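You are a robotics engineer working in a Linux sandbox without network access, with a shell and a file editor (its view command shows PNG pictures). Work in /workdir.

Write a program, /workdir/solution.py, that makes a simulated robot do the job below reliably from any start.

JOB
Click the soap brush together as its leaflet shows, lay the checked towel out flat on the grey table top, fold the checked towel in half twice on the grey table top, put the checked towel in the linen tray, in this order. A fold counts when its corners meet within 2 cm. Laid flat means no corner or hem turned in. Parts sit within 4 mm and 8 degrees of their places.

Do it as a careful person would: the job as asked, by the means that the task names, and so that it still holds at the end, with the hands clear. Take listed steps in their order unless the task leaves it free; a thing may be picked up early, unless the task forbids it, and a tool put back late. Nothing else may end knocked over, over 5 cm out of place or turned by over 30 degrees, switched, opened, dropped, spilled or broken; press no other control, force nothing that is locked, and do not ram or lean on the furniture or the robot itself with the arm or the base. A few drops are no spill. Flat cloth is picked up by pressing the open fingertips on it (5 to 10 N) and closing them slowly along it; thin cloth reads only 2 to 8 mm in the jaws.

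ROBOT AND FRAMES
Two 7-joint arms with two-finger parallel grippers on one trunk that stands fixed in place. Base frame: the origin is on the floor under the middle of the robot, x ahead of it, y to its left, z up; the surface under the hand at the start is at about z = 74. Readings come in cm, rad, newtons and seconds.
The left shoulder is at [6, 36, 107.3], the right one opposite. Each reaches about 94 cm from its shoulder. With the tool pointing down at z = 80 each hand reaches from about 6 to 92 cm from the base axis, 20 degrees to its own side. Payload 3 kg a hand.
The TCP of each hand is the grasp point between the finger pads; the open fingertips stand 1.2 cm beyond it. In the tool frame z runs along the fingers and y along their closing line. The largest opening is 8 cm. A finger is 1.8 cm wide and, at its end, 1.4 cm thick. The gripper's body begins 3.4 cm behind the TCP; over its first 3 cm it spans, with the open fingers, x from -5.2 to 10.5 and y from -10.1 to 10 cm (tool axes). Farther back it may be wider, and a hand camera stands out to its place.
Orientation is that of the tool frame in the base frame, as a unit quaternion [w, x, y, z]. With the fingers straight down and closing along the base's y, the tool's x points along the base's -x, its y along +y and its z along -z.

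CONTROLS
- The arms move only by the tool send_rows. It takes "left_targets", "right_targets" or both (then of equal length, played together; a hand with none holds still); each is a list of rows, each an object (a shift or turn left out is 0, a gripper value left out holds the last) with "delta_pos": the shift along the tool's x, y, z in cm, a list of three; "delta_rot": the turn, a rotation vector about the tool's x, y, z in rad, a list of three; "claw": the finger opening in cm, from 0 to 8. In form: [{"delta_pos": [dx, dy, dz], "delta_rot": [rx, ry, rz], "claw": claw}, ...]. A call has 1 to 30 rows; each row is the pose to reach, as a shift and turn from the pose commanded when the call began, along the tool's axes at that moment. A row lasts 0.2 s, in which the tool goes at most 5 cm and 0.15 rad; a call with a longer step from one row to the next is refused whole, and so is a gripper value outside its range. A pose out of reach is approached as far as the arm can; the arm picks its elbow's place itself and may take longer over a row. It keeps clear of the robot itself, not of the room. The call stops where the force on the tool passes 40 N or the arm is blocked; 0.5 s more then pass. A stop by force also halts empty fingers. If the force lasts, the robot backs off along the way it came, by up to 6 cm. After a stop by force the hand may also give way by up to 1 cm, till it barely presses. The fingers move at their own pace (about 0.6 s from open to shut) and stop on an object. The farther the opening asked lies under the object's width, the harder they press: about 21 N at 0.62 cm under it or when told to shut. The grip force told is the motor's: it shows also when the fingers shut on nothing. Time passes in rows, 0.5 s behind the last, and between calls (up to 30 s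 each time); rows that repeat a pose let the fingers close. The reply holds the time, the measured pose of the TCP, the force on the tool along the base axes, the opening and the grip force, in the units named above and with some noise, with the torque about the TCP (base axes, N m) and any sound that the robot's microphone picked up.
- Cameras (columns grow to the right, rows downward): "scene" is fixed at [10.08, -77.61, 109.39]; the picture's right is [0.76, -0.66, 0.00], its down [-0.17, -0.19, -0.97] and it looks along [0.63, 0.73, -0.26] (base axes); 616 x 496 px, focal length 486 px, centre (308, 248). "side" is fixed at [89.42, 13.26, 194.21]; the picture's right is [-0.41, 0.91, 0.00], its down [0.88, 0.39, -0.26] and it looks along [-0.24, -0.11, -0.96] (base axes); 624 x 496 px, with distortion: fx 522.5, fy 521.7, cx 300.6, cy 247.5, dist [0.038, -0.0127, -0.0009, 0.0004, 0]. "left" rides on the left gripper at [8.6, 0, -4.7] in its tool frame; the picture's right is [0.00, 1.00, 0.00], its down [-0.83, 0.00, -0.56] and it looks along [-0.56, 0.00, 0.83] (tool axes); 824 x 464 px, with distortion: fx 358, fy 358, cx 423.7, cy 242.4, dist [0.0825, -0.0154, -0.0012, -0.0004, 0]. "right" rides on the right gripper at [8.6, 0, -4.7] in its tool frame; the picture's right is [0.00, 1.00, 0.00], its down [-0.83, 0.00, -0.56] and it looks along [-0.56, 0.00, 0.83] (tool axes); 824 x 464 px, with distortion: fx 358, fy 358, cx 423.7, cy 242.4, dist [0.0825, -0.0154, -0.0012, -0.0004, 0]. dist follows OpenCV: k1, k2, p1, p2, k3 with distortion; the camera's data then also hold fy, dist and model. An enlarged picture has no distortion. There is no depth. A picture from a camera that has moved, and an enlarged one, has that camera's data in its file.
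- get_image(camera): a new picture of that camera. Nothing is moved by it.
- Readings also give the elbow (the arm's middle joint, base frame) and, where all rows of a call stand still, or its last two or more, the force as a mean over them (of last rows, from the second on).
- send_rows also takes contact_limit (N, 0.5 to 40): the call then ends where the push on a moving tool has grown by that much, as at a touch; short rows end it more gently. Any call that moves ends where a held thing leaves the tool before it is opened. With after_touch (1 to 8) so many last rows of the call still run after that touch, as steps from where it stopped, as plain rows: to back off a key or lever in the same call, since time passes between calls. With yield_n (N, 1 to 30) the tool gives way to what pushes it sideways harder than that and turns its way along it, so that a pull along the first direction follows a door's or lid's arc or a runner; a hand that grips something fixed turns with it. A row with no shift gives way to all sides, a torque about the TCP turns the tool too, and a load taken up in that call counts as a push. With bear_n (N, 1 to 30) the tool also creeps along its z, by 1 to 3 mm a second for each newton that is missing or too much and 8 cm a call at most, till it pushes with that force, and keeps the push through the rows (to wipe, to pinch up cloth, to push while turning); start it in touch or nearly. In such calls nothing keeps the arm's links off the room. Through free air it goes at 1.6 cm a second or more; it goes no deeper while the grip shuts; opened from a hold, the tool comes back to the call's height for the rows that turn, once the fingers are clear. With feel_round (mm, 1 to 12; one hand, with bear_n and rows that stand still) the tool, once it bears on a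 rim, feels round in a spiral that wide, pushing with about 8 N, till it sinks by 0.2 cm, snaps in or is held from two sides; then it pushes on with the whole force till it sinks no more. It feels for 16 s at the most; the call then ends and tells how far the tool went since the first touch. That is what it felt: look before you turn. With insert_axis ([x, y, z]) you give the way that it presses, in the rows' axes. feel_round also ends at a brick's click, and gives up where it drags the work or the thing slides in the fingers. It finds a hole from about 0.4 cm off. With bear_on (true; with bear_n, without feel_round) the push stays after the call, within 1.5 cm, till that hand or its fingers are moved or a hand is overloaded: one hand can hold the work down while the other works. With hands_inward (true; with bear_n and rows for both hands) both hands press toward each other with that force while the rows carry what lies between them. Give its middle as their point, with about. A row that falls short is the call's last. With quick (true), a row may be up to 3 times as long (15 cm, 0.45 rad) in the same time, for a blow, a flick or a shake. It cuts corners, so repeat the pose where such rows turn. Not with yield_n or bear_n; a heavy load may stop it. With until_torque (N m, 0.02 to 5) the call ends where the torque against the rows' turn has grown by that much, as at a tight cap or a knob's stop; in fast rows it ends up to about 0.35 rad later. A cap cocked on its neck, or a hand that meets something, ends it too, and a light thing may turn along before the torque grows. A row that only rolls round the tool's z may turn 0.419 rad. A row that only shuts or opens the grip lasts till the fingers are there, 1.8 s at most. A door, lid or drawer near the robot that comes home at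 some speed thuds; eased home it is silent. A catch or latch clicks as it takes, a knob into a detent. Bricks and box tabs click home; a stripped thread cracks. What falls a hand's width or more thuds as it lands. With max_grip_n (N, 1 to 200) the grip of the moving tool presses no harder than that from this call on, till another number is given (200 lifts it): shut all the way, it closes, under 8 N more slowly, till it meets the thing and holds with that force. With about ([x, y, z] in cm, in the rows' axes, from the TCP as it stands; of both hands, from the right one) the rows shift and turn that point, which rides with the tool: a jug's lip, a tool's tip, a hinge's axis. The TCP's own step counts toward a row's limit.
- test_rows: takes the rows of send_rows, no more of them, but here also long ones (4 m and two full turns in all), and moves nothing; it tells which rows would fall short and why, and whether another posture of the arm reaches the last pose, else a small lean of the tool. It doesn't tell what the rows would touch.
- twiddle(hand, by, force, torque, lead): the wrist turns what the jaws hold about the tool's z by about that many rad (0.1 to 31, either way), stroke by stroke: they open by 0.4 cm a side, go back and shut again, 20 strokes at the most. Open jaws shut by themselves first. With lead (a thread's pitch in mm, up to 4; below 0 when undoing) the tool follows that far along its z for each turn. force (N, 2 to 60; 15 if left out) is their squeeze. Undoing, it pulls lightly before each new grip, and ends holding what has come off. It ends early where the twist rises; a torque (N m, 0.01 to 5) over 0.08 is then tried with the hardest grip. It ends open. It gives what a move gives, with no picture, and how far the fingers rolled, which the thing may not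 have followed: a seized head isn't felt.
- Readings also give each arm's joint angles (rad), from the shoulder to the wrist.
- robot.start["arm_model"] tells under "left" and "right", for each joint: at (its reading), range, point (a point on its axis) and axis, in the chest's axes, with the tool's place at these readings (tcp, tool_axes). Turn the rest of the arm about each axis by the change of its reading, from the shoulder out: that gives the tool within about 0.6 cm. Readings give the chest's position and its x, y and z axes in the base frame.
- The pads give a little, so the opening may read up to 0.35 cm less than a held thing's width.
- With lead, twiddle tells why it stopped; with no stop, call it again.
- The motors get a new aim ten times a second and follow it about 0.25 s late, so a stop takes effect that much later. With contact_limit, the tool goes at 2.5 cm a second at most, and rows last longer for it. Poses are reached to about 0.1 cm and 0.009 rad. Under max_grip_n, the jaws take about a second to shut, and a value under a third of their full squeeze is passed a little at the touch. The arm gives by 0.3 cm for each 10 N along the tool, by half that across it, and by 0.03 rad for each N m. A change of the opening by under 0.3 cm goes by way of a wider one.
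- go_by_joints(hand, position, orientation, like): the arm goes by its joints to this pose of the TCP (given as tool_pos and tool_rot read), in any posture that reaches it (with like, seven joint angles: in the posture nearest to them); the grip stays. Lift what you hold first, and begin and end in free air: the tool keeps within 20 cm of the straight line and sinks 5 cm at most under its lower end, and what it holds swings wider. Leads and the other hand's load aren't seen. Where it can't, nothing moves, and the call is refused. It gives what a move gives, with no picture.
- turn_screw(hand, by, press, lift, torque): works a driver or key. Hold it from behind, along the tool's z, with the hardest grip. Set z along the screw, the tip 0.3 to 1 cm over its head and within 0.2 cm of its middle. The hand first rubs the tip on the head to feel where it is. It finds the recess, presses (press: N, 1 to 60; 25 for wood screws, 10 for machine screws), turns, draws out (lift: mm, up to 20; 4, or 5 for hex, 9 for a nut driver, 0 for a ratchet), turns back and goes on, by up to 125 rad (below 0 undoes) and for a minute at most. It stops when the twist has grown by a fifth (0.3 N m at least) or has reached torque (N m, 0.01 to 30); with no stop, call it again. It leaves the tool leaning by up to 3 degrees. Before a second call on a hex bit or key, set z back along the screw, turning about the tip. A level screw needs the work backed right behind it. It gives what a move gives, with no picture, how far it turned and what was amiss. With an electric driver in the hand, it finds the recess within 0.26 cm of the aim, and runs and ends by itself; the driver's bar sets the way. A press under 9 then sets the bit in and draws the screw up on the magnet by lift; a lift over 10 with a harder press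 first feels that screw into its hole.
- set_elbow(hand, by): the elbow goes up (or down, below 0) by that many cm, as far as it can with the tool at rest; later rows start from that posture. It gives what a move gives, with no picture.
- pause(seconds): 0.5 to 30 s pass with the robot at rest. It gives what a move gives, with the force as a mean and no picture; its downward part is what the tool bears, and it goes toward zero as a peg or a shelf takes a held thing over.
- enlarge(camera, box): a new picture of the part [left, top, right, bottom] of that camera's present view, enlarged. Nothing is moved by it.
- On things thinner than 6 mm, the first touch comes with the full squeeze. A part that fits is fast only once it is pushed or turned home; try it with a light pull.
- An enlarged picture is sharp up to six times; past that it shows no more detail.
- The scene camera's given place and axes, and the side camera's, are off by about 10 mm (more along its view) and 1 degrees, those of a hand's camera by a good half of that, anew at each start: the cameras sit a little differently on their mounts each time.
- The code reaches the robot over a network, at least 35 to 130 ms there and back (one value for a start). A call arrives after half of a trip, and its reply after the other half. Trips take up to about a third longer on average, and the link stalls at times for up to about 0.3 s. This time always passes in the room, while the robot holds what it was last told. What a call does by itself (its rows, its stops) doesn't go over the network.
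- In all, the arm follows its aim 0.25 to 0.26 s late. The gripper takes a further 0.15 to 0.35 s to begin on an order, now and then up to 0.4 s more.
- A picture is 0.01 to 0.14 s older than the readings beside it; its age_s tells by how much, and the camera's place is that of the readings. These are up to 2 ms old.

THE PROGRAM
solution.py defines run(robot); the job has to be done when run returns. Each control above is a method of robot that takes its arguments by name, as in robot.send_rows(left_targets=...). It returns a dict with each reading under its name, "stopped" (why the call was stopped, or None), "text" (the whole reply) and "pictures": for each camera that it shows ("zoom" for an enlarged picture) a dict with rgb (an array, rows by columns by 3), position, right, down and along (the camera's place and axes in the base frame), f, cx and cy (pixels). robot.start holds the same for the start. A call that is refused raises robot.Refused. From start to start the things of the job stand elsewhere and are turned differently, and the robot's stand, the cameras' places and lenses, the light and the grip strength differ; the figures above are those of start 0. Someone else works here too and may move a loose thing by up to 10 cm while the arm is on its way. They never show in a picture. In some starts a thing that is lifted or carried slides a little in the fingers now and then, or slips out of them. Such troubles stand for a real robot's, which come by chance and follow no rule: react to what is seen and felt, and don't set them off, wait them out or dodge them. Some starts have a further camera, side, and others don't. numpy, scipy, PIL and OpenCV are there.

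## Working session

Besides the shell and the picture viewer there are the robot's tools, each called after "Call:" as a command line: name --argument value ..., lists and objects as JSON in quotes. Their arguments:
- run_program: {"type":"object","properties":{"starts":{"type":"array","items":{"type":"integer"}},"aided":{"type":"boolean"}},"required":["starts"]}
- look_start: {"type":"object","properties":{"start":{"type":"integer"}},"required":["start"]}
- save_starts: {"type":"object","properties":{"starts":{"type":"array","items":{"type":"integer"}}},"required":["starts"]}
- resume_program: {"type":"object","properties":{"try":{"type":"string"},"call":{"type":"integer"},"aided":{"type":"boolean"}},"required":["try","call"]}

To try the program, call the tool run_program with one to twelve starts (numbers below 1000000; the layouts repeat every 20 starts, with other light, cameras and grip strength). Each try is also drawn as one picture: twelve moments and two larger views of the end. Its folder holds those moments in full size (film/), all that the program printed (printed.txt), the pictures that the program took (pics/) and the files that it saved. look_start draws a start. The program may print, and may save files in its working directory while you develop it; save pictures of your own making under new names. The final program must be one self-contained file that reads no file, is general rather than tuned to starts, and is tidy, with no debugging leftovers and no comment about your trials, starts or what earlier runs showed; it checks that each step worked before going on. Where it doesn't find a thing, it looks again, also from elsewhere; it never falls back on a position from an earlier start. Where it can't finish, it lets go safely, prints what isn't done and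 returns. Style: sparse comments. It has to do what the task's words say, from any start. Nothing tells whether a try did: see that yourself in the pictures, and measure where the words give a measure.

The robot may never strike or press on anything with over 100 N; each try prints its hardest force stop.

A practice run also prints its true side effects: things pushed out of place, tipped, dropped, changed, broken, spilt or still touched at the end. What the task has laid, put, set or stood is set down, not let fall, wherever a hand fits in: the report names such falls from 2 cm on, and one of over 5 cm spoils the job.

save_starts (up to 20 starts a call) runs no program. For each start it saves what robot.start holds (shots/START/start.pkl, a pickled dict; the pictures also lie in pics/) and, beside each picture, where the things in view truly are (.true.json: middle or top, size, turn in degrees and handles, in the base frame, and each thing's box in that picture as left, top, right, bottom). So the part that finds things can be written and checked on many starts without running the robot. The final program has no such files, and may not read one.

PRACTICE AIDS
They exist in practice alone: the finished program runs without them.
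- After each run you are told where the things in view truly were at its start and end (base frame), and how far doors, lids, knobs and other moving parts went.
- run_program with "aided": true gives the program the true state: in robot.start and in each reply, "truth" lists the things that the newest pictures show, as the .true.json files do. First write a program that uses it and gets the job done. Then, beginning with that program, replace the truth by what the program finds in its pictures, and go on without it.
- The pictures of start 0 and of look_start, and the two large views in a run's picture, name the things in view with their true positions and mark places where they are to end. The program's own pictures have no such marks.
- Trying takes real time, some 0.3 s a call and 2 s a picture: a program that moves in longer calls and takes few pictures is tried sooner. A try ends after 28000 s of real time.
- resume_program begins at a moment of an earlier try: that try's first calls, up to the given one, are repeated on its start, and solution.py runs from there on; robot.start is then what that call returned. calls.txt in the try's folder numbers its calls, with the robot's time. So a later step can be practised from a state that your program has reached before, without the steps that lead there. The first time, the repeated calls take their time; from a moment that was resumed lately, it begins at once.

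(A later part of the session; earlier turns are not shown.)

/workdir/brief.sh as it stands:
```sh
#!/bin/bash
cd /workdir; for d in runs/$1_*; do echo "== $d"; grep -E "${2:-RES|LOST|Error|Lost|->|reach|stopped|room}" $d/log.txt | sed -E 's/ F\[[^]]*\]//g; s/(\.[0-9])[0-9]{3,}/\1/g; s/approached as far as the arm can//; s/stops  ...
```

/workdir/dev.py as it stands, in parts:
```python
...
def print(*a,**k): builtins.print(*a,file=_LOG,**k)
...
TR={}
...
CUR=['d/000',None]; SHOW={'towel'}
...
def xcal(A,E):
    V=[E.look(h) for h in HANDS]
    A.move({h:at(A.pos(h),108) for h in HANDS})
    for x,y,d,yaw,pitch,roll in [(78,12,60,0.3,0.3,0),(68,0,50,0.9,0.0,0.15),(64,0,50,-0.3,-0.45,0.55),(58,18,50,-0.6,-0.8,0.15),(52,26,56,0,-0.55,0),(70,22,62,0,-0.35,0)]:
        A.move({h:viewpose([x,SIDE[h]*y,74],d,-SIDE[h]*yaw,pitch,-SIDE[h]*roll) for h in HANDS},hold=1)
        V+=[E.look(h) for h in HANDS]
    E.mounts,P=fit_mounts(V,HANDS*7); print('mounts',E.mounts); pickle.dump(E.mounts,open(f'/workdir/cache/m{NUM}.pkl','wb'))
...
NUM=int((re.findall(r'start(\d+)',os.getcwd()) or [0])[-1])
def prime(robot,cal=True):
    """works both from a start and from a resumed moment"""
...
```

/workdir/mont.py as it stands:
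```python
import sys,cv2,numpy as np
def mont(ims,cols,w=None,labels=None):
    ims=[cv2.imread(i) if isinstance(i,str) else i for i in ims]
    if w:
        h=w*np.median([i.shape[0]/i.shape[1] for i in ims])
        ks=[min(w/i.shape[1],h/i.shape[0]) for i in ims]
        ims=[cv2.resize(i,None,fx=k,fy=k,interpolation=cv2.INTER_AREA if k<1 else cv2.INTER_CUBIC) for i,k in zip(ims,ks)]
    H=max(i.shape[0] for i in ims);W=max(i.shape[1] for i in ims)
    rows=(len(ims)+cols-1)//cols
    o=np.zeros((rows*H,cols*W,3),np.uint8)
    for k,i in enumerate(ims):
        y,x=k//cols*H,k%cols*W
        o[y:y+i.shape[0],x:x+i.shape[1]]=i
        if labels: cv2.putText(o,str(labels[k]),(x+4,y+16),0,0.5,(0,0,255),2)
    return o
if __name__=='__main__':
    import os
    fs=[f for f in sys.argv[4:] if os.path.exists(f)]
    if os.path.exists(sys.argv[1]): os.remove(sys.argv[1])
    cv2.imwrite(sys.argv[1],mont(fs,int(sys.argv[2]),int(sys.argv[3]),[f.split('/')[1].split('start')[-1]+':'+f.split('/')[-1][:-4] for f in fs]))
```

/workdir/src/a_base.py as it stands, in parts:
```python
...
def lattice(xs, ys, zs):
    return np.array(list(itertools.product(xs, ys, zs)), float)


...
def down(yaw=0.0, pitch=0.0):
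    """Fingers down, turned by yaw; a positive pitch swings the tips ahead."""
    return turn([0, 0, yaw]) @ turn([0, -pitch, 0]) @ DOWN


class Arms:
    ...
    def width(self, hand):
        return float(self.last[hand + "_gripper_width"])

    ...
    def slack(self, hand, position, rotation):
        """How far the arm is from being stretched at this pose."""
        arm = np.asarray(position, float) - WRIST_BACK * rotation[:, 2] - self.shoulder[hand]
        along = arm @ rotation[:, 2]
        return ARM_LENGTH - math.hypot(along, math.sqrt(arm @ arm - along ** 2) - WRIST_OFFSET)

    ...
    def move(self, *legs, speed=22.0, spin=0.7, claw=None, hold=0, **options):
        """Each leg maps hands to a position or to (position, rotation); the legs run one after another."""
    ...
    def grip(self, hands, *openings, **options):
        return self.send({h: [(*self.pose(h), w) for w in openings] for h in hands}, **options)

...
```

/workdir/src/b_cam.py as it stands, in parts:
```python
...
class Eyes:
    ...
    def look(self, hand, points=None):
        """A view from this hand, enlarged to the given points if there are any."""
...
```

Call:
run_program --starts '[0,1,2,3,4,5,6,7,8,9]' --aided true

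```text
start 0: the program ran to its end; ended at 94 s after 81 calls; force stops 0; side effects: none; picture: runs/022_start0/film.png
truly, at the start (base frame, cm): brush dish middle [67.5, 29.7, 75.0], turned 58.0 degrees; bristle head middle [55.7, 48.4, 76.1], turned 150.0 degrees; brush seal middle [65.6, 45.6, 74.9], turned -81.0 degrees; soap chamber middle [46.5, 46.3, 76.2], turned 35.0 degrees; push top middle [47.4, 16.8, 74.9], turned 119.0 degrees; checked towel middle [63.9, 3.9, 75.8], its own corners [[53.0, 9.6, 74.1], [64.1, 10.3, 74.2], [66.4, 9.8, 74.1], [68.1, -10.3, 74.1]], 23% lying open; grey table top top [72.7, 5.2, 74.0], turned -90.0 degrees; linen tray top [72.1, -29.3, 74.6], turned -92.0 degrees; ring rest middle [65.6, 45.6, 74.3], turned -81.0 degrees
truly, at the end (base frame, cm): brush dish middle [67.5, 29.7, 75.0], turned 58.0 degrees; bristle head middle [54.6, 51.6, 76.1], turned 156.0 degrees; brush seal middle [66.1, 40.5, 74.2], turned -84.0 degrees; soap chamber middle [67.6, 29.8, 77.0], turned 35.0 degrees; push top middle [67.1, 29.5, 79.8], turned 119.0 degrees; checked towel middle [63.9, 3.9, 75.8], its own corners [[53.0, 9.6, 74.1], [64.1, 10.3, 74.2], [66.4, 9.8, 74.1], [68.1, -10.3, 74.1]], 23% lying open; grey table top top [72.7, 5.2, 74.0], turned -90.0 degrees; linen tray top [72.1, -29.3, 74.6], turned -92.0 degrees; ring rest middle [65.6, 45.7, 74.3], turned -81.0 degrees; soap brush leaflet middle [89.8, 25.8, 87.3], turned -86.0 degrees

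start 1: the program ran to its end; ended at 93 s after 80 calls; force stops 0; side effects: none; picture: runs/022_start1/film.png
truly, at the start (base frame, cm): brush dish middle [69.2, 8.1, 75.0], turned 172.0 degrees; bristle head middle [53.7, 17.1, 76.1], turned 58.0 degrees; brush seal middle [66.5, 25.2, 74.9], turned -61.0 degrees; soap chamber middle [55.8, 32.3, 76.2], turned 100.0 degrees; push top middle [77.5, 17.3, 74.9], turned -159.0 degrees; checked towel middle [64.2, -15.6, 75.9], its own corners [[57.5, -6.3, 74.1], [67.0, -11.5, 74.1], [70.7, -12.6, 74.1], [56.0, -28.0, 74.1]], 22% lying open; grey table top top [77.8, -9.8, 74.0], turned -90.0 degrees; linen tray top [71.9, -42.3, 74.6], turned -99.0 degrees; ring rest middle [66.5, 25.2, 74.3], turned -61.0 degrees
truly, at the end (base frame, cm): brush dish middle [69.2, 8.1, 75.0], turned 172.0 degrees; bristle head middle [69.2, 8.2, 76.9], turned 58.0 degrees; brush seal middle [67.2, 20.8, 74.4], turned -68.0 degrees; soap chamber middle [69.2, 8.2, 80.4], turned 100.0 degrees; push top middle [69.2, 8.2, 82.9], turned -159.0 degrees; checked towel middle [64.2, -15.6, 75.9], its own corners [[57.5, -6.3, 74.1], [67.0, -11.5, 74.1], [70.7, -12.6, 74.1], [56.0, -28.0, 74.1]], 22% lying open; grey table top top [77.8, -9.8, 74.0], turned -90.0 degrees; linen tray top [71.9, -42.3, 74.6], turned -99.0 degrees; ring rest middle [66.5, 25.2, 74.3], turned -61.0 degrees; soap brush leaflet middle [93.1, 1.0, 87.3], turned -93.0 degrees

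start 2: the program ran to its end; ended at 83 s after 80 calls; force stops 0; side effects: none; picture: runs/022_start2/film.png
truly, at the start (base frame, cm): brush dish middle [65.2, 19.0, 75.0], turned -92.0 degrees; bristle head middle [49.6, 15.4, 76.1], turned -178.0 degrees; brush seal middle [81.3, 17.8, 74.9], turned -103.0 degrees; soap chamber middle [58.8, 31.2, 76.2], turned 134.0 degrees; push top middle [61.4, 8.7, 74.9], turned -126.0 degrees; checked towel middle [67.7, -12.1, 75.8], its own corners [[58.0, -3.6, 74.1], [68.7, -5.6, 74.1], [69.9, -6.7, 74.2], [68.6, -23.1, 74.1]], 24% lying open; grey table top top [77.8, -9.8, 74.0], turned -90.0 degrees; linen tray top [72.2, -39.8, 74.6], turned -83.0 degrees; ring rest middle [81.3, 17.8, 74.3], turned -103.0 degrees; linen tray middle [72.2, -39.8, 75.4], turned -83.0 degrees
truly, at the end (base frame, cm): brush dish middle [65.2, 19.0, 75.0], turned -92.0 degrees; bristle head middle [65.4, 19.1, 76.9], turned -179.0 degrees; brush seal middle [81.3, 17.9, 74.9], turned -103.0 degrees; soap chamber middle [65.4, 19.1, 80.4], turned 148.0 degrees; push top middle [65.4, 19.1, 83.0], turned -152.0 degrees; checked towel middle [67.7, -12.1, 75.8], its own corners [[58.0, -3.6, 74.1], [68.7, -5.6, 74.1], [69.9, -6.7, 74.2], [68.6, -23.1, 74.1]], 24% lying open; grey table top top [77.8, -9.8, 74.0], turned -90.0 degrees; linen tray top [72.2, -39.8, 74.6], turned -83.0 degrees; ring rest middle [81.3, 17.9, 74.3], turned -103.0 degrees; soap brush leaflet middle [96.5, 6.0, 87.3], turned -90.0 degrees

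start 3: the program ran to its end; ended at 85 s after 80 calls; force stops 0; side effects: none; picture: runs/022_start3/film.png
truly, at the start (base frame, cm): brush dish middle [68.2, 29.2, 75.0], turned 172.0 degrees; bristle head middle [59.6, 41.7, 76.1], turned -32.0 degrees; brush seal middle [71.5, 46.1, 74.9], turned -111.0 degrees; soap chamber middle [47.5, 40.1, 76.2], turned -72.0 degrees; push top middle [52.8, 49.6, 74.9], turned -116.0 degrees; checked towel middle [66.0, 1.5, 76.1], its own corners [[64.7, 13.4, 74.1], [71.3, 5.0, 74.1], [73.6, 4.2, 74.1], [61.0, -8.5, 74.1]], 20% lying open; grey table top top [72.7, 5.2, 74.0], turned -90.0 degrees; linen tray top [66.1, -27.4, 74.6], turned -89.0 degrees; ring rest middle [71.5, 46.1, 74.3], turned -111.0 degrees; linen tray middle [66.1, -27.4, 75.4], turned -89.0 degrees; soap brush leaflet middle [92.1, 22.7, 87.3], turned -87.0 degrees
truly, at the end (base frame, cm): brush dish middle [68.2, 29.2, 75.0], turned 172.0 degrees; bristle head middle [68.2, 29.4, 76.9], turned -32.0 degrees; brush seal middle [70.3, 41.1, 74.2], turned -104.0 degrees; soap chamber middle [69.3, 29.0, 80.6], turned -74.0 degrees; push top middle [68.5, 29.2, 83.5], turned -116.0 degrees; checked towel middle [66.0, 1.5, 76.1], its own corners [[64.7, 13.4, 74.1], [71.3, 5.0, 74.1], [73.6, 4.2, 74.1], [61.0, -8.5, 74.1]], 20% lying open; grey table top top [72.7, 5.2, 74.0], turned -90.0 degrees; linen tray top [66.1, -27.4, 74.6], turned -89.0 degrees; ring rest middle [71.6, 46.4, 74.3], turned -110.0 degrees; soap brush leaflet middle [92.1, 22.7, 87.3], turned -87.0 degrees

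start 4: the program ran to its end; ended at 84 s after 80 calls; force stops 1, the hardest at 40 N; side effects: none; picture: runs/022_start4/film.png
truly, at the start (base frame, cm): brush dish middle [63.4, 21.5, 75.0], turned 88.0 degrees; bristle head middle [53.5, 21.8, 76.1], turned -37.0 degrees; brush seal middle [78.5, 33.5, 74.9], turned -71.0 degrees; soap chamber middle [78.4, 17.1, 76.2], turned 43.0 degrees; push top middle [53.9, 32.2, 74.9], turned -134.0 degrees; checked towel middle [63.7, -10.8, 75.8], its own corners [[57.9, 0.3, 74.1], [67.0, -5.0, 74.1], [70.3, -6.8, 74.5], [52.8, -26.2, 74.3]], 25% lying open; grey table top top [77.8, -4.8, 74.0], turned -90.0 degrees; linen tray top [78.8, -36.9, 74.6], turned -101.0 degrees; linen tray middle [78.8, -36.9, 75.4], turned -101.0 degrees; ring rest middle [78.5, 33.5, 74.3], turned -71.0 degrees
truly, at the end (base frame, cm): brush dish middle [63.4, 21.5, 75.0], turned 88.0 degrees; bristle head middle [63.3, 21.4, 76.9], turned -40.0 degrees; brush seal middle [75.6, 31.3, 74.6], turned -72.0 degrees; soap chamber middle [83.9, 14.9, 76.2], turned 46.0 degrees; push top middle [51.7, 22.2, 74.9], turned 85.0 degrees; checked towel middle [63.7, -10.8, 75.8], its own corners [[57.9, 0.3, 74.1], [67.0, -5.0, 74.1], [70.3, -6.8, 74.5], [52.8, -26.2, 74.3]], 25% lying open; grey table top top [77.8, -4.8, 74.0], turned -90.0 degrees; linen tray top [78.8, -36.9, 74.6], turned -101.0 degrees; ring rest middle [78.5, 33.5, 74.3], turned -71.0 degrees; soap brush leaflet middle [97.0, 17.6, 87.3], turned -89.0 degrees

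start 5: the program ran to its end; ended at 83 s after 80 calls; force stops 0; side effects: none; picture: runs/022_start5/film.png
truly, at the start (base frame, cm): brush dish middle [61.5, 17.7, 75.0], turned 159.0 degrees; bristle head middle [50.2, 21.5, 76.1], turned 52.0 degrees; brush seal middle [67.0, 28.6, 74.9], turned -81.0 degrees; soap chamber middle [55.0, 32.7, 76.2], turned 15.0 degrees; push top middle [47.0, 30.4, 74.9], turned 92.0 degrees; checked towel middle [62.7, -11.6, 75.9], its own corners [[57.5, -0.4, 74.1], [66.8, -5.5, 74.1], [69.7, -9.0, 75.5], [54.5, -26.4, 74.1]], 26% lying open; grey table top top [67.8, -9.8, 74.0], turned -90.0 degrees; linen tray top [59.5, -42.8, 74.6], turned -85.0 degrees; ring rest middle [67.0, 28.6, 74.3], turned -81.0 degrees; soap brush leaflet middle [85.5, 11.1, 87.3], turned -86.0 degrees; linen tray middle [59.5, -42.8, 75.4], turned -85.0 degrees
truly, at the end (base frame, cm): brush dish middle [61.5, 17.7, 75.0], turned 159.0 degrees; bristle head middle [61.6, 17.8, 76.9], turned 51.0 degrees; brush seal middle [67.1, 28.6, 74.9], turned -80.0 degrees; soap chamber middle [61.6, 17.8, 80.4], turned 13.0 degrees; push top middle [61.6, 17.8, 82.9], turned 99.0 degrees; checked towel middle [62.7, -11.6, 75.9], its own corners [[57.5, -0.4, 74.1], [66.8, -5.5, 74.1], [69.7, -9.0, 75.5], [54.5, -26.4, 74.1]], 26% lying open; grey table top top [67.8, -9.8, 74.0], turned -90.0 degrees; linen tray top [59.5, -42.8, 74.6], turned -85.0 degrees; ring rest middle [67.0, 28.6, 74.3], turned -81.0 degrees; soap brush leaflet middle [85.5, 11.1, 87.3], turned -86.0 degrees; linen tray middle [59.5, -42.8, 75.4], turned -85.0 degrees

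start 6: the program ran to its end; ended at 88 s after 80 calls; force stops 0; side effects: none; picture: runs/022_start6/film.png
truly, at the start (base frame, cm): brush dish middle [84.9, 29.7, 75.0], turned -11.0 degrees; bristle head middle [71.8, 30.5, 76.1], turned 73.0 degrees; brush seal middle [79.2, 40.6, 74.9], turned -115.0 degrees; soap chamber middle [58.2, 37.7, 76.2], turned -156.0 degrees; push top middle [58.7, 20.5, 74.9], turned 173.0 degrees; checked towel middle [70.1, -0.8, 75.8], its own corners [[67.8, 10.9, 74.1], [75.4, 3.3, 74.2], [78.1, 2.9, 74.1], [57.5, -7.1, 74.1]], 23% lying open; grey table top top [82.7, 0.2, 74.0], turned -90.0 degrees; linen tray top [83.0, -31.9, 74.6], turned -93.0 degrees; ring rest middle [79.2, 40.6, 74.3], turned -115.0 degrees; linen tray middle [83.0, -31.9, 75.4], turned -93.0 degrees
truly, at the end (base frame, cm): brush dish middle [84.9, 29.7, 75.0], turned -11.0 degrees; bristle head middle [85.1, 29.6, 76.9], turned 71.0 degrees; brush seal middle [82.7, 34.0, 75.5], turned -100.0 degrees; soap chamber middle [85.1, 29.6, 80.4], turned -159.0 degrees; push top middle [85.1, 29.6, 82.9], turned 170.0 degrees; checked towel middle [70.1, -0.8, 75.8], its own corners [[67.8, 10.9, 74.1], [75.4, 3.3, 74.2], [78.1, 2.9, 74.1], [57.5, -7.1, 74.1]], 23% lying open; grey table top top [82.7, 0.2, 74.0], turned -90.0 degrees; linen tray top [83.0, -31.9, 74.6], turned -93.0 degrees; soap brush leaflet middle [102.5, 24.2, 87.3], turned -89.0 degrees; ring rest middle [79.2, 40.6, 74.3], turned -115.0 degrees; dish drainer leaflet middle [98.4, 22.2, 54.3], turned -90.0 degrees

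start 7: the program ran to its end; ended at 90 s after 80 calls; force stops 0; side effects: none; picture: runs/022_start7/film.png
truly, at the start (base frame, cm): brush dish middle [74.1, 18.8, 75.0], turned -115.0 degrees; bristle head middle [67.2, 31.6, 76.1], turned 54.0 degrees; brush seal middle [69.2, 41.2, 74.9], turned -70.0 degrees; soap chamber middle [56.0, 25.5, 76.2], turned 154.0 degrees; push top middle [46.1, 40.1, 74.9], turned -130.0 degrees; checked towel middle [67.2, -0.8, 75.9], its own corners [[64.6, 11.0, 74.1], [71.6, 3.0, 74.2], [73.4, 2.3, 74.1], [58.5, -7.0, 74.1]], 21% lying open; grey table top top [72.7, 0.2, 74.0], turned -90.0 degrees; linen tray top [62.2, -29.9, 74.6], turned -85.0 degrees; ring rest middle [69.2, 41.2, 74.3], turned -70.0 degrees; linen tray middle [62.2, -29.9, 75.4], turned -85.0 degrees
truly, at the end (base frame, cm): brush dish middle [74.1, 18.8, 75.0], turned -115.0 degrees; bristle head middle [74.1, 18.8, 76.9], turned 55.0 degrees; brush seal middle [69.3, 41.2, 74.9], turned -70.0 degrees; soap chamber middle [74.1, 18.8, 80.4], turned 154.0 degrees; push top middle [74.2, 18.8, 83.0], turned -130.0 degrees; checked towel middle [67.2, -0.8, 75.9], its own corners [[64.6, 11.0, 74.1], [71.6, 3.0, 74.2], [73.4, 2.3, 74.1], [58.5, -7.0, 74.1]], 21% lying open; grey table top top [72.7, 0.2, 74.0], turned -90.0 degrees; linen tray top [62.2, -29.9, 74.6], turned -85.0 degrees; soap brush leaflet middle [93.4, 20.2, 87.3], turned -90.0 degrees; ring rest middle [69.2, 41.2, 74.3], turned -70.0 degrees; dish drainer leaflet middle [88.4, 22.2, 54.3], turned -90.0 degrees

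start 8: the program ran to its end; ended at 84 s after 80 calls; force stops 0; side effects: none; picture: runs/022_start8/film.png
truly, at the start (base frame, cm): brush dish middle [65.0, 16.3, 75.0], turned -173.0 degrees; bristle head middle [55.5, 31.2, 76.1], turned 173.0 degrees; brush seal middle [83.1, 37.0, 74.9], turned -96.0 degrees; soap chamber middle [71.4, 28.0, 76.2], turned -146.0 degrees; push top middle [53.7, 21.5, 74.9], turned -106.0 degrees; checked towel middle [58.3, -7.6, 75.9], its own corners [[54.9, 4.6, 74.1], [62.6, -3.0, 74.1], [63.2, -3.8, 76.8], [49.7, -16.5, 74.1]], 24% lying open; grey table top top [72.8, -4.8, 74.0], turned -90.0 degrees; linen tray top [64.3, -34.9, 74.6], turned -82.0 degrees; linen tray middle [64.3, -34.9, 75.4], turned -82.0 degrees; ring rest middle [83.1, 37.0, 74.3], turned -96.0 degrees; soap brush leaflet middle [89.8, 10.1, 87.3], turned -85.0 degrees
truly, at the end (base frame, cm): brush dish middle [65.0, 16.3, 75.0], turned -173.0 degrees; bristle head middle [65.0, 16.5, 76.9], turned 172.0 degrees; brush seal middle [80.0, 33.4, 74.4], turned -93.0 degrees; soap chamber middle [65.0, 16.5, 80.4], turned -160.0 degrees; push top middle [66.4, 8.1, 74.9], turned -71.0 degrees; checked towel middle [58.3, -7.6, 75.9], its own corners [[54.9, 4.6, 74.1], [62.6, -3.0, 74.1], [63.2, -3.8, 76.8], [49.7, -16.5, 74.1]], 24% lying open; grey table top top [72.8, -4.8, 74.0], turned -90.0 degrees; linen tray top [64.3, -34.9, 74.6], turned -82.0 degrees; soap brush leaflet middle [91.4, 9.6, 87.3], turned -89.0 degrees; ring rest middle [83.1, 37.0, 74.3], turned -96.0 degrees

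start 9: the program ran to its end; ended at 89 s after 80 calls; force stops 0; side effects: none; picture: runs/022_start9/film.png
truly, at the start (base frame, cm): brush dish middle [69.4, 16.3, 75.0], turned -177.0 degrees; bristle head middle [49.9, 16.4, 76.1], turned -153.0 degrees; brush seal middle [69.3, 36.1, 74.9], turned -78.0 degrees; soap chamber middle [52.7, 44.7, 76.2], turned 112.0 degrees; push top middle [70.3, 43.9, 74.9], turned 4.0 degrees; checked towel middle [61.4, -4.0, 75.8], its own corners [[50.8, 1.8, 74.1], [61.3, 1.5, 74.1], [64.9, 2.1, 74.1], [58.9, -11.8, 76.1]], 23% lying open; grey table top top [72.7, 0.2, 74.0], turned -90.0 degrees; linen tray top [71.8, -31.1, 74.6], turned -83.0 degrees; ring rest middle [69.3, 36.1, 74.3], turned -78.0 degrees; linen tray middle [71.8, -31.1, 75.4], turned -83.0 degrees
truly, at the end (base frame, cm): brush dish middle [69.4, 16.3, 75.0], turned -177.0 degrees; bristle head middle [57.3, 12.5, 76.1], turned -154.0 degrees; brush seal middle [69.3, 32.4, 74.4], turned -79.0 degrees; soap chamber middle [69.5, 16.3, 77.0], turned 112.0 degrees; push top middle [69.5, 16.3, 79.7], turned -54.0 degrees; checked towel middle [61.4, -4.0, 75.8], its own corners [[50.8, 1.8, 74.1], [61.3, 1.5, 74.1], [64.9, 2.1, 74.1], [58.9, -11.8, 76.1]], 23% lying open; grey table top top [72.7, 0.2, 74.0], turned -90.0 degrees; linen tray top [71.8, -31.1, 74.6], turned -83.0 degrees; soap brush leaflet middle [88.7, 21.3, 87.3], turned -94.0 degrees; ring rest middle [69.3, 36.1, 74.3], turned -78.0 degrees
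```

```bash
cd /workdir; ./brief.sh 022 'MOVED|HELD|PUT|leav|left the|stopped|slid|thud|Error' 130 | sed -E 's/dish.*//' | tr '\n' '|' | sed 's/==/\n==/g'; echo; for n in 0 4; do sed -n '/STANCE head/,/RES seal/p' runs/022_start$n/log.txt | cut -c1-200; done
```

```text
== runs/022_start0|32 [34|31.0]  l:[61.0,39.8,83.9] w0.0 g17 stopped in row 7 (left hand): the held thing left the tool; the commanded pose is now th|HELD head [-6.38 11.77 -7.81] 0 |PUT head -0.6 |HELD seal [-1.33 10.75 -6.87] 0 |PUT seal -0.5 |HELD chamber [ 0.08  0.04 -0.49] 0 |PUT chamber -0.7 |HELD top [-0.14 -0.05 -0.6 ] 0 |PUT top -0.5 |
== runs/022_start1|HELD head [ 0.    0.   -2.12] 1 |PUT head -0.1 |HELD seal [-2.04 12.72 -6.56] 4 |PUT seal 0.1 |HELD chamber [ 0.04 -0.03 -0.44] 0 |PUT chamber 0.0 snap|HELD top [-0.05  0.07 -0.62] 0 |PUT top -0.0 snap|
== runs/022_start2|HELD head [-0.12 -0.02 -2.03] 0 |PUT head -0.0 |HELD seal [16.12 -1.2  -6.15] 0 |PUT seal 0.1 |HELD chamber [ 0.09 -0.04 -0.35] 1 |PUT chamber -0.1 snap|HELD top [ 0.01  0.01 -0.44] 0 |PUT top 0.25 |
== runs/022_start3|HELD head [ 0.05 -0.02 -2.08] 0 |PUT head -0.0 |HELD seal [ 2.09 11.79 -6.7 ] 0 |PUT seal 0.1 |HELD chamber [ 0.25 -0.02 -0.38] 0 |PUT chamber 0.8 |HELD top [ 0.1   0.03 -0.48] 1 |PUT top 0.7 |
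== runs/022_start4|HELD head [ 0.03  0.08 -3.08] 2 |PUT head 0.9 |HELD seal [12.25  9.83 -6.45] 10 |PUT seal 0.1 |60 [63|62.6]  l:[63.7,21.9,82.7] w0.0 g12 stopped in row 11 (left hand): the held thing left the tool; the commanded pose is now t|HELD chamber [20.22 -6.97 -6.54] 0 |PUT chamber -0.4 |63 [66|66.4]  l:[63.4,21.5,80.3] w3.01 g2  stopped in row 1 (left hand): the force on the tool passed its limit at 40 N (the readi|HELD top [-0.11 -0.01 -0.55] 0 |PUT top -0.4 |
== runs/022_start5|HELD head [ 0.06 -0.02 -2.11] 0 |PUT head -0.0 |HELD seal [ 5.49 11.   -5.92] 0 |PUT seal 0.1 |HELD chamber [ 0.1   0.04 -0.31] 0 |PUT chamber -0.1 snap|HELD top [-0.11 -0.03 -0.6 ] 1 |PUT top -0.0 snap|
== runs/022_start6|HELD head [-0.04 -0.04 -2.21] 0 |PUT head 0.0 |HELD seal [-2.18  4.32 -5.46] 35 |PUT seal 0.1 |HELD chamber [ 0.02 -0.05 -0.37] 0 |PUT chamber -0.0 snap|HELD top [-0.04  0.07 -0.55] 2 |PUT top -0.0 snap|
== runs/022_start7|HELD head [ 0.06  0.   -2.09] 1 |PUT head -0.0 |HELD seal [-4.85 22.24 -6.03] 0 |PUT seal 0.1 |HELD chamber [ 0.01  0.02 -0.35] 0 |PUT chamber -0.0 snap|HELD top [-0.1   0.   -0.45] 1 |PUT top 0.2 |
== runs/022_start8|HELD head [-0.02  0.03 -2.11] 0 |PUT head -0.0 |HELD seal [14.95 17.14 -6.64] 4 |PUT seal 0.1 |HELD chamber [ 0.1   0.01 -0.53] 0 |PUT chamber 0.9 |HELD top [-0.03  0.01 -0.64] 0 |PUT top 0.5 snap|
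== runs/022_start9|HELD head [-12.06  -3.72  -4.96] 0 |PUT head -0.7 |HELD seal [ 0.01 16.05 -6.71] 5 |PUT seal -0.5 |HELD chamber [ 0.08  0.03 -0.41] 0 |PUT chamber -0.5 |HELD top [ 0.14  0.01 -0.58] 0 |PUT top -0.5 |
STANCE head 0.0 0.0 0.0
23 [25|21.1]  l:[67.5,29.6,84.2] w7.99 g0 F[0,1,0]
25 [27|23.4]  l:[55.9,48.3,84.2] w6.2 g0 F[1,0,0]
27 [29|24.5]  l:[55.7,48.4,80.4] w6.2 g0 F[0,1,-1]
28 [30|26.1]  l:[55.7,48.4,78.3] w6.2 g0 F[1,0,0]
29 [31|27.8]  l:[55.7,48.4,78.4] w3.48 g21 F[1,-1,0]
30 [32|28.9] wait l:[55.7,48.4,78.4] w3.48 g20 F[0,0,0] r:[38.0,-45.9,109.8] w8.0 g0 F[0,0,0]
32 [34|31.0]  l:[61.0,39.8,83.9] w0.0 g17 F[1,-1,0] stopped in row 7 (left hand): the held thing left the tool; the commanded pose is now the measured one
HELD head [-6.38 11.77 -7.81] 0 dish [67.5 29.7] [67.5 29.7]
34 [38|37.7]  l:[65.2,33.4,80.2] w0.0 g17 F[0,0,0]
35 [40|41.3]  l:[67.5,30.0,78.4] w0.0 g16 F[-1,0,0]
PUT head -0.6700000000000017 
36 [40|42.7]  l:[67.5,30.0,78.4] w6.24 g0 F[0,0,0]
37 [41|43.9]  l:[67.6,29.9,85.4] w6.24 g0 F[0,0,0]
RES head [-12.9   21.9   -0.85] 0
39 [42|44.8]  l:[67.5,29.7,87.1] w6.24 g0 F[1,1,0]
STANCE seal 0.15707963267948966 0.0 0.0
40 [43|46.8]  l:[65.3,45.4,81.3] w7.44 g0 F[0,1,0]
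42 [44|47.7]  l:[65.7,45.7,77.0] w7.44 g0 F[1,-1,1]
43 [45|48.8]  l:[65.6,45.7,75.7] w7.44 g0 F[0,0,0]
44 [46|50.2]  l:[65.6,45.7,75.7] w4.35 g1 F[0,0,0]
45 [47|51.3] wait l:[65.6,45.7,75.7] w4.36 g0 F[0,0,0] r:[38.0,-46.0,109.8] w8.0 g0 F[1,0,-1]
47 [50|54.0]  l:[67.4,29.8,81.1] w4.35 g0 F[0,-1,0]
HELD seal [-1.33 10.75 -6.87] 0 dish [67.5 29.7] [67.5 29.7]
49 [52|56.7]  l:[67.4,29.6,78.2] w4.35 g0 F[0,1,1]
PUT seal -0.5100000000000051 
50 [53|57.9]  l:[67.4,29.6,78.2] w7.45 g0 F[0,-1,2]
51 [53|59.1]  l:[67.6,29.7,85.4] w7.45 g0 F[0,0,0]
RES seal [-1.4 10.8 -3.7] 0
STANCE head 0.0 0.0 0.0
23 [29|21.8]  l:[63.4,21.1,84.3] w8.0 g0 F[0,0,0]
25 [30|23.5]  l:[53.5,21.8,84.4] w6.18 g0 F[-1,-1,0]
27 [32|24.4]  l:[53.5,21.8,80.4] w6.18 g0 F[0,0,1]
28 [32|25.9]  l:[53.5,21.9,78.3] w6.18 g0 F[1,-1,-1]
29 [33|27.6]  l:[53.5,21.8,78.3] w3.45 g23 F[0,1,1]
30 [34|28.7] wait l:[53.5,21.8,78.3] w3.45 g23 F[0,0,0] r:[37.7,-45.7,110.0] w8.0 g0 F[-1,0,0]
32 [37|31.0]  l:[63.4,21.4,81.1] w3.46 g23 F[0,-1,-1]
HELD head [ 0.03  0.08 -3.08] 2 dish [63.4 21.5] [63.4 21.5]
34 [39|32.9]  l:[63.5,21.6,80.1] w3.46 g23 F[0,1,0] touch
PUT head 0.9799999999999898 
35 [40|34.0]  l:[63.4,21.6,80.1] w6.27 g0 F[-1,0,0]
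36 [41|35.2]  l:[63.4,21.4,85.4] w6.27 g0 F[0,-1,0]
RES head [ 0.    0.1  -0.05] 0
38 [42|36.1]  l:[63.4,21.7,87.1] w6.27 g0 F[0,0,0]
STANCE seal 0.33161255787892263 0.0 0.0
39 [43|38.4]  l:[78.5,33.8,81.4] w7.44 g0 F[0,0,-1]
41 [44|39.4]  l:[78.5,33.3,77.2] w7.44 g0 F[0,-1,0]
42 [45|40.6]  l:[78.5,33.5,75.8] w7.44 g0 F[0,0,0]
43 [46|41.8]  l:[78.5,33.5,75.8] w4.4 g1 F[0,-1,1]
44 [47|42.9] wait l:[78.5,33.5,75.8] w4.4 g1 F[-1,1,-1] r:[37.7,-45.7,110.0] w8.0 g0 F[0,1,0]
46 [49|45.8]  l:[63.4,21.5,81.0] w4.35 g0 F[-1,0,0]
HELD seal [12.25  9.83 -6.45] 10 dish [63.4 21.5] [63.4 21.5]
48 [52|48.3]  l:[63.4,21.5,78.9] w4.35 g0 F[0,0,0] touch
PUT seal 0.18000000000000682 
49 [53|49.5]  l:[63.4,21.5,78.9] w7.46 g0 F[-1,0,0]
50 [53|50.7]  l:[63.4,21.5,85.3] w7.46 g0 F[-1,0,0]
RES seal [12.2  9.8 -3.3] 10
```

```bash
cd /workdir && python3 mont.py v/a.jpg 6 280 $(ls runs/022_start5/d/*.png | tail -17) $(ls runs/022_start0/d/*seal*.png | head -3)  $(ls runs/022_start4/d/*top*.png)
```

```text
(no output)
```

View /workdir/v/a.jpg

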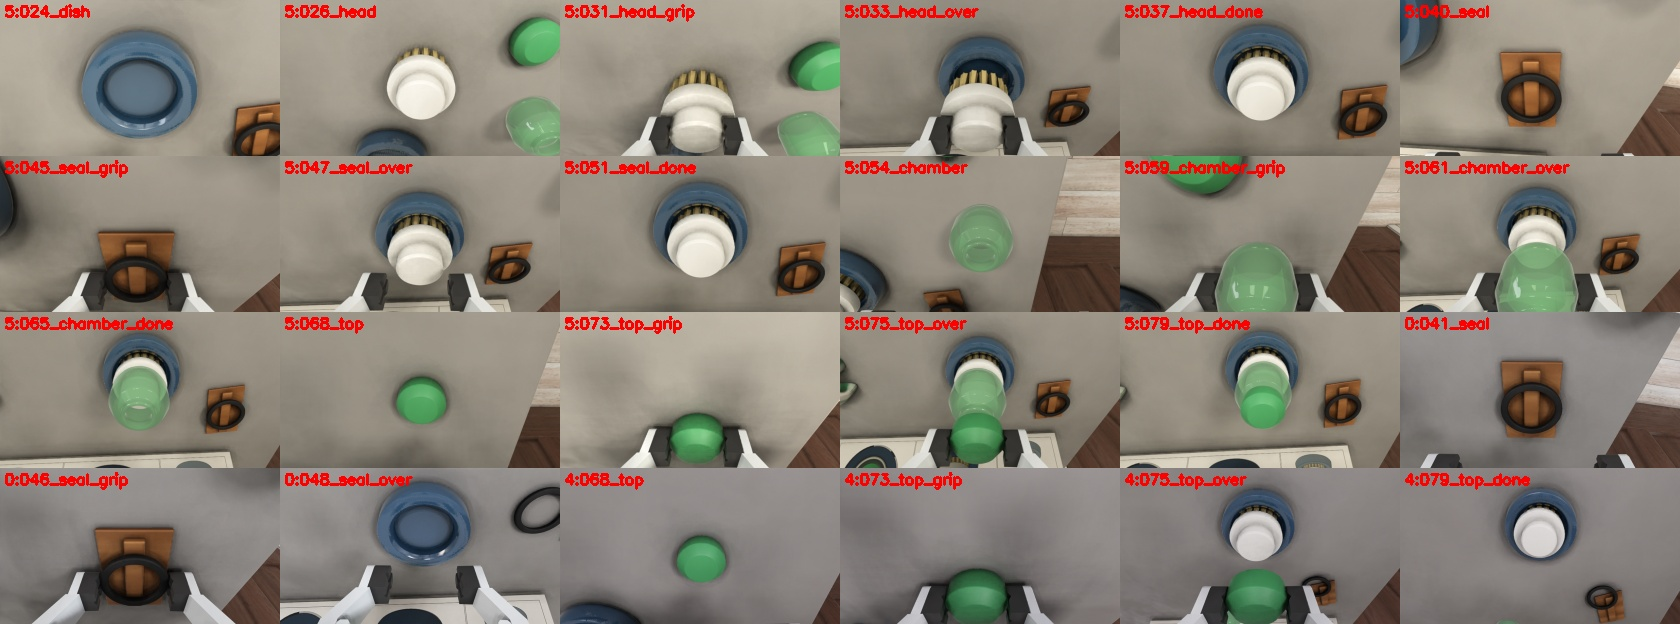

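```bash
cd /workdir && grep -n -i -B1 -A6 "seal" runs/003_start10/solution.py | head -40; grep -i seal runs/003_start10/printed.txt runs/003_start10/log.txt 2>/dev/null | cut -c1-220 | head; sed -n '/STANCE head/,/HELD head/p' runs/022_start9/log.txt | cut -c1-100; for n in 3 8; do sed -n '/HELD chamber/,/RES chamber/p' runs/022_start$n/log.txt | cut -c1-120; done;  for n in 2 7; do sed -n '/HELD top/,/RES top/p' runs/022_start$n/log.txt | cut -c1-120; done; python3 mont.py v/a.jpg 4 420 runs/003_start10/pics/0{15,18,20,23,25}_left.png runs/022_start5/d/040_seal.png runs/022_start3/d/*chamber_done.png runs/022_start5/d/*chamber_done.png
```

```text
STANCE head 0.0 0.0 0.0
23 [27|21.7]  l:[69.6,16.3,84.3] w8.0 g0 F[1,1,0]
25 [29|23.8]  l:[50.0,16.3,84.5] w6.21 g0 F[1,0,1]
27 [31|24.7]  l:[49.9,16.5,80.4] w6.21 g0 F[0,1,0]
28 [32|26.2]  l:[49.8,16.4,78.2] w6.21 g0 F[0,0,0]
29 [32|27.4]  l:[49.8,16.4,78.2] w0.0 g27 F[0,1,0]
30 [33|28.5] wait l:[49.8,16.4,78.2] w0.0 g27 F[0,0,0] r:[38.1,-46.1,110.2] w8.01 g0 F[0,0,0]
32 [35|31.4]  l:[69.4,16.2,81.1] w0.0 g27 F[1,0,0]
HELD head [-12.06  -3.72  -4.96] 0 dish [69.4 16.3] [69.4 16.3]
HELD chamber [ 0.25 -0.02 -0.38] 0 dish [68.2 29.2] [68.2 29.2]
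62 [61|66.0]  l:[68.5,29.1,81.7] w5.11 g41 F[-1,0,-1] touch
PUT chamber 0.8800000000000097 
63 [62|67.2]  l:[68.5,29.1,81.7] w7.78 g0 F[-1,0,0]
64 [63|68.4]  l:[68.3,29.1,88.7] w7.78 g0 F[0,0,-1]
RES chamber [ 1.1 -0.3  0.2] 22
HELD chamber [ 0.1   0.01 -0.53] 0 dish [65.  16.3] [65.  16.3]
62 [68|65.6]  l:[65.0,16.1,81.8] w5.1 g42 F[0,0,0] touch
PUT chamber 0.960000000000008 
63 [69|66.8]  l:[65.0,16.1,81.8] w7.83 g0 F[0,0,0]
64 [70|68.0]  l:[65.0,16.4,88.8] w7.83 g0 F[0,0,0]
RES chamber [0.  0.2 0.1] 0
HELD top [ 0.01  0.01 -0.44] 0 dish [65.2 19. ] [65.2 19. ]
76 [85|79.9]  l:[65.3,19.0,83.8] w3.52 g31 F[0,0,0] touch
PUT top 0.25 
77 [86|81.1]  l:[65.3,19.0,83.8] w6.2 g0 F[0,0,0]
78 [87|82.2]  l:[65.2,18.9,90.1] w6.2 g0 F[0,0,0]
RES top [0.2  0.1  0.05] 0
HELD top [-0.1   0.   -0.45] 1 dish [74.1 18.8] [74.1 18.8]
76 [86|86.5]  l:[74.2,18.9,83.8] w3.53 g29 F[0,-1,-1] touch
PUT top 0.21999999999999886 
77 [87|87.7]  l:[74.2,18.9,83.8] w6.19 g0 F[0,0,1]
78 [87|88.9]  l:[74.1,18.8,90.1] w6.19 g0 F[0,0,-1]
RES top [0.1  0.   0.05] 0
```

View /workdir/v/a.jpg

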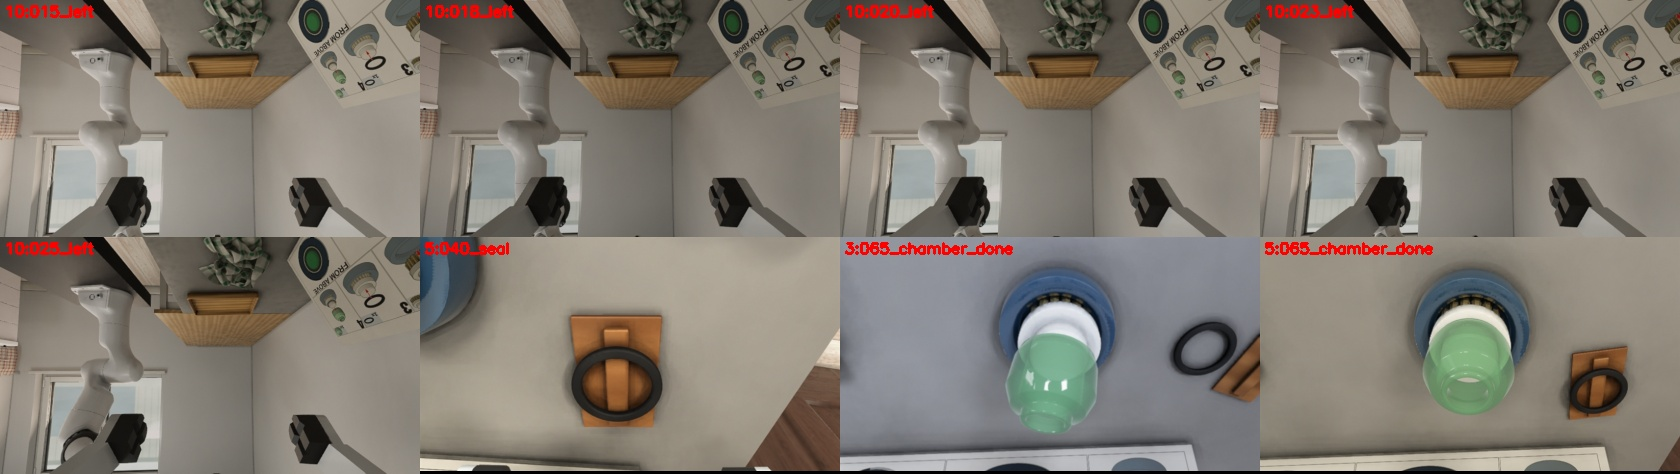

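```bash
cd /workdir && grep -l "brush seal" runs/00*/solution.py | head -3; f=$(grep -l "brush seal" runs/00*/solution.py | head -1); cat $f | cut -c1-220 | head -30; grep -i -h seal runs/006*/printed.txt runs/006*/log.txt 2>/dev/null | cut -c1-160 | head -12
```

```text
runs/002_start10/solution.py
runs/006_start10/solution.py
runs/006_start3/solution.py
import numpy as np, cv2, time, os, json
def proj(c,p):
    d=np.array(p)-c['position']; z=d@c['along']
    return c['cx']+c['f']*(d@c['right'])/z, c['cy']+c['f']*(d@c['down'])/z
def run(robot):
    print(os.getcwd(), [a for a in dir(robot) if not a.startswith('_')])
    s=robot.start
    print(s['truth'])
    T={t['name']:t for t in (s['truth']['things'] if isinstance(s['truth'],dict) else s['truth'])}
    c=s['pictures']['scene']
    r=robot.enlarge(camera='scene',box=[0,110,260,340])
    print(r['text'], {k:v for k,v in r['pictures']['zoom'].items() if k!='rgb'}, r['pictures']['zoom']['rgb'].shape, r.keys())
    for n in ['brush dish','bristle head','brush seal','soap chamber','push top','checked towel']:
        u,v=proj(c,T[n]['centre']); h=45 if n!='checked towel' else 75
        t=time.time()
        r=robot.enlarge(camera='scene',box=[int(u-h),int(v-h),int(u+h),int(v+h)])
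        print(n,time.time()-t,r['pictures']['zoom']['rgb'].shape, r.get('time'))
    t=time.time()
    r=robot.send_rows(right_targets=[{'delta_pos':[0,0,-i*1.0]} for i in range(1,11)])
    print(time.time()-t,r['text'],r.keys(),r['pictures'].keys())
    t=time.time()
    r=robot.get_image(camera='right')
    print(time.time()-t,r['text'],r.keys(),r['pictures'].keys())
    t=time.time()
    r=robot.enlarge(camera='right',box=[300,50,712,282])
    print(time.time()-t,r['text'],r.keys(),r['pictures']['zoom']['rgb'].shape)
    t=time.time()
    r=robot.pause(seconds=5)
    print(time.time()-t,r['text'],r.keys())
    t=time.time()
[55|30.8] brush seal gripped l:[61.94, 33.16, 75.77] w2.13 g35.5 F[0.09 0.13 0.02] 
{'name': 'brush seal', 'centre': [52.7, 22.2, 80.1], 'size': [4.8, 4.8, 0.4], 'yaw': -90.0, 'tilt': 0, 'foot_top_z': [79.9, 80.3]}
{'name': 'brush seal', 'centre': [52.7, 21.9, 79.5], 'size': [4.8, 4.8, 0.4], 'yaw': -90.0, 'tilt': 0, 'foot_top_z': [79.2, 79.7]}
{'name': 'brush seal', 'centre': [52.7, 21.8, 79.5], 'size': [4.8, 4.8, 0.4], 'yaw': -90.0, 'tilt': 0, 'foot_top_z': [79.2, 79.7]}
{'name': 'brush seal', 'centre': [52.7, 21.8, 78.6], 'size': [4.8, 4.8, 0.4], 'yaw': -92.0, 'tilt': 16, 'foot_top_z': [77.5, 79.7]}
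[57|35.0] brush seal gripped l:[71.53, 45.96, 75.55] w2.14 g40.6 F[-0.29  0.13 -0.1 ] 
{'name': 'brush seal', 'centre': [68.3, 29.3, 80.1], 'size': [4.8, 4.8, 0.4], 'yaw': -90.0, 'tilt': 0, 'foot_top_z': [79.9, 80.3]}
{'name': 'brush seal', 'centre': [68.5, 29.4, 79.7], 'size': [4.8, 4.8, 0.4], 'yaw': -90.0, 'tilt': 0, 'foot_top_z': [79.5, 79.9]}
{'name': 'brush seal', 'centre': [68.6, 29.3, 79.7], 'size': [4.8, 4.8, 0.4], 'yaw': -90.0, 'tilt': 0, 'foot_top_z': [79.4, 79.9]}
{'name': 'brush seal', 'centre': [68.6, 29.2, 77.9], 'size': [4.8, 4.8, 0.4], 'yaw': -90.0, 'tilt': 0, 'foot_top_z': [77.7, 78.1]}
[49|32.6] brush seal gripped l:[78.64, 33.68, 75.89] w2.17 g22.4 F[-0.27 -0.17  0.01] 
{'name': 'brush seal', 'centre': [63.4, 21.8, 80.0], 'size': [4.8, 4.8, 0.4], 'yaw': -89.0, 'tilt': 0, 'foot_top_z': [79.7, 80.2]}
```

```bash
cd /workdir && cp solution.py cache/collect.py && cat > solution.py <<'E'
exec(open('/workdir/dev.py').read())
@guarded
def run(robot):
    SHOW.clear()
    R,A,E=prime(robot,False); xcal(A,E); H='left'
    A.move({'right':(np.array([38,-46,110.]),down())})
    def xy(n): return np.array(TR[n]['centre'][:2])
    def pose(place,tip,yaw,pitch):
        r=down(yaw,pitch); return at(place,74+tip+0.6*abs(math.sin(pitch)))-TIP*r[:,2],r
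    def pic(tag,place,z0,z1):
        E.look(H,at(place,74)+lattice((-4,4),(-4,4),(z0,z1))); n=CUR[0]
        for e in('.png','.json'): os.rename(n+e,n[:6]+tag+e)
        t=TR['brush seal']; print('RES',tag,np.array(t['centre'])-at(xy('bristle head'),74),t['tilt'],'hand',np.array(t['centre'])-A.pos(H),A.width(H))
    w=[4.2,4.05,3.9,3.7,3.4][NUM%5]; off=[0.15,0.3][NUM%2]; print('RES par',w,off)
    y0=math.radians(TR['ring rest']['yaw']+90)
    for pitch in np.arange(0,0.6,0.04):
        if A.slack(H,*pose(xy('brush seal'),0.5,y0,pitch))>1.5: break
    for i in range(3):
        p=xy('brush seal'); z=0.4 if TR['brush seal']['centre'][2]>74.7 else 0.05
        A.go(H,pose(p,12,y0,pitch),pose(p,2,y0,pitch),claw=6.5); A.go(H,pose(p,z,y0,pitch),contact_limit=5)
        A.grip([H],w); pic('grip',p,0,1); q=xy('bristle head')
        A.go(H,pose(p,5.5,y0,pitch),pose(q+[off,0],5.5,0,pitch),pose(q+[off,0],4.8,0,pitch),speed=15,hold=2); pic('over',q,3,5.5)
        if TR['brush seal']['centre'][2]>78: break
    A.go(H,pose(q+[off,0],3.3,0,pitch),contact_limit=3,speed=2); pic('down',q,2,4.5)
    A.grip([H],5.2); pic('open',q,2,4.5)
    A.go(H,pose(q,9,0,pitch)); pic('up',q,2,4.5)
    if TR['brush seal']['centre'][2]>77.25:
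      for y in (0,-1.3):
        q=xy('bristle head'); A.go(H,pose(q,5.2,y,0),claw=3.85,hold=2); A.go(H,pose(q,3.3,y,0),contact_limit=4,speed=2); pic('tamp',q,2,4.5); A.go(H,pose(q,6,y,0))
E
```

```text
(no output)
```

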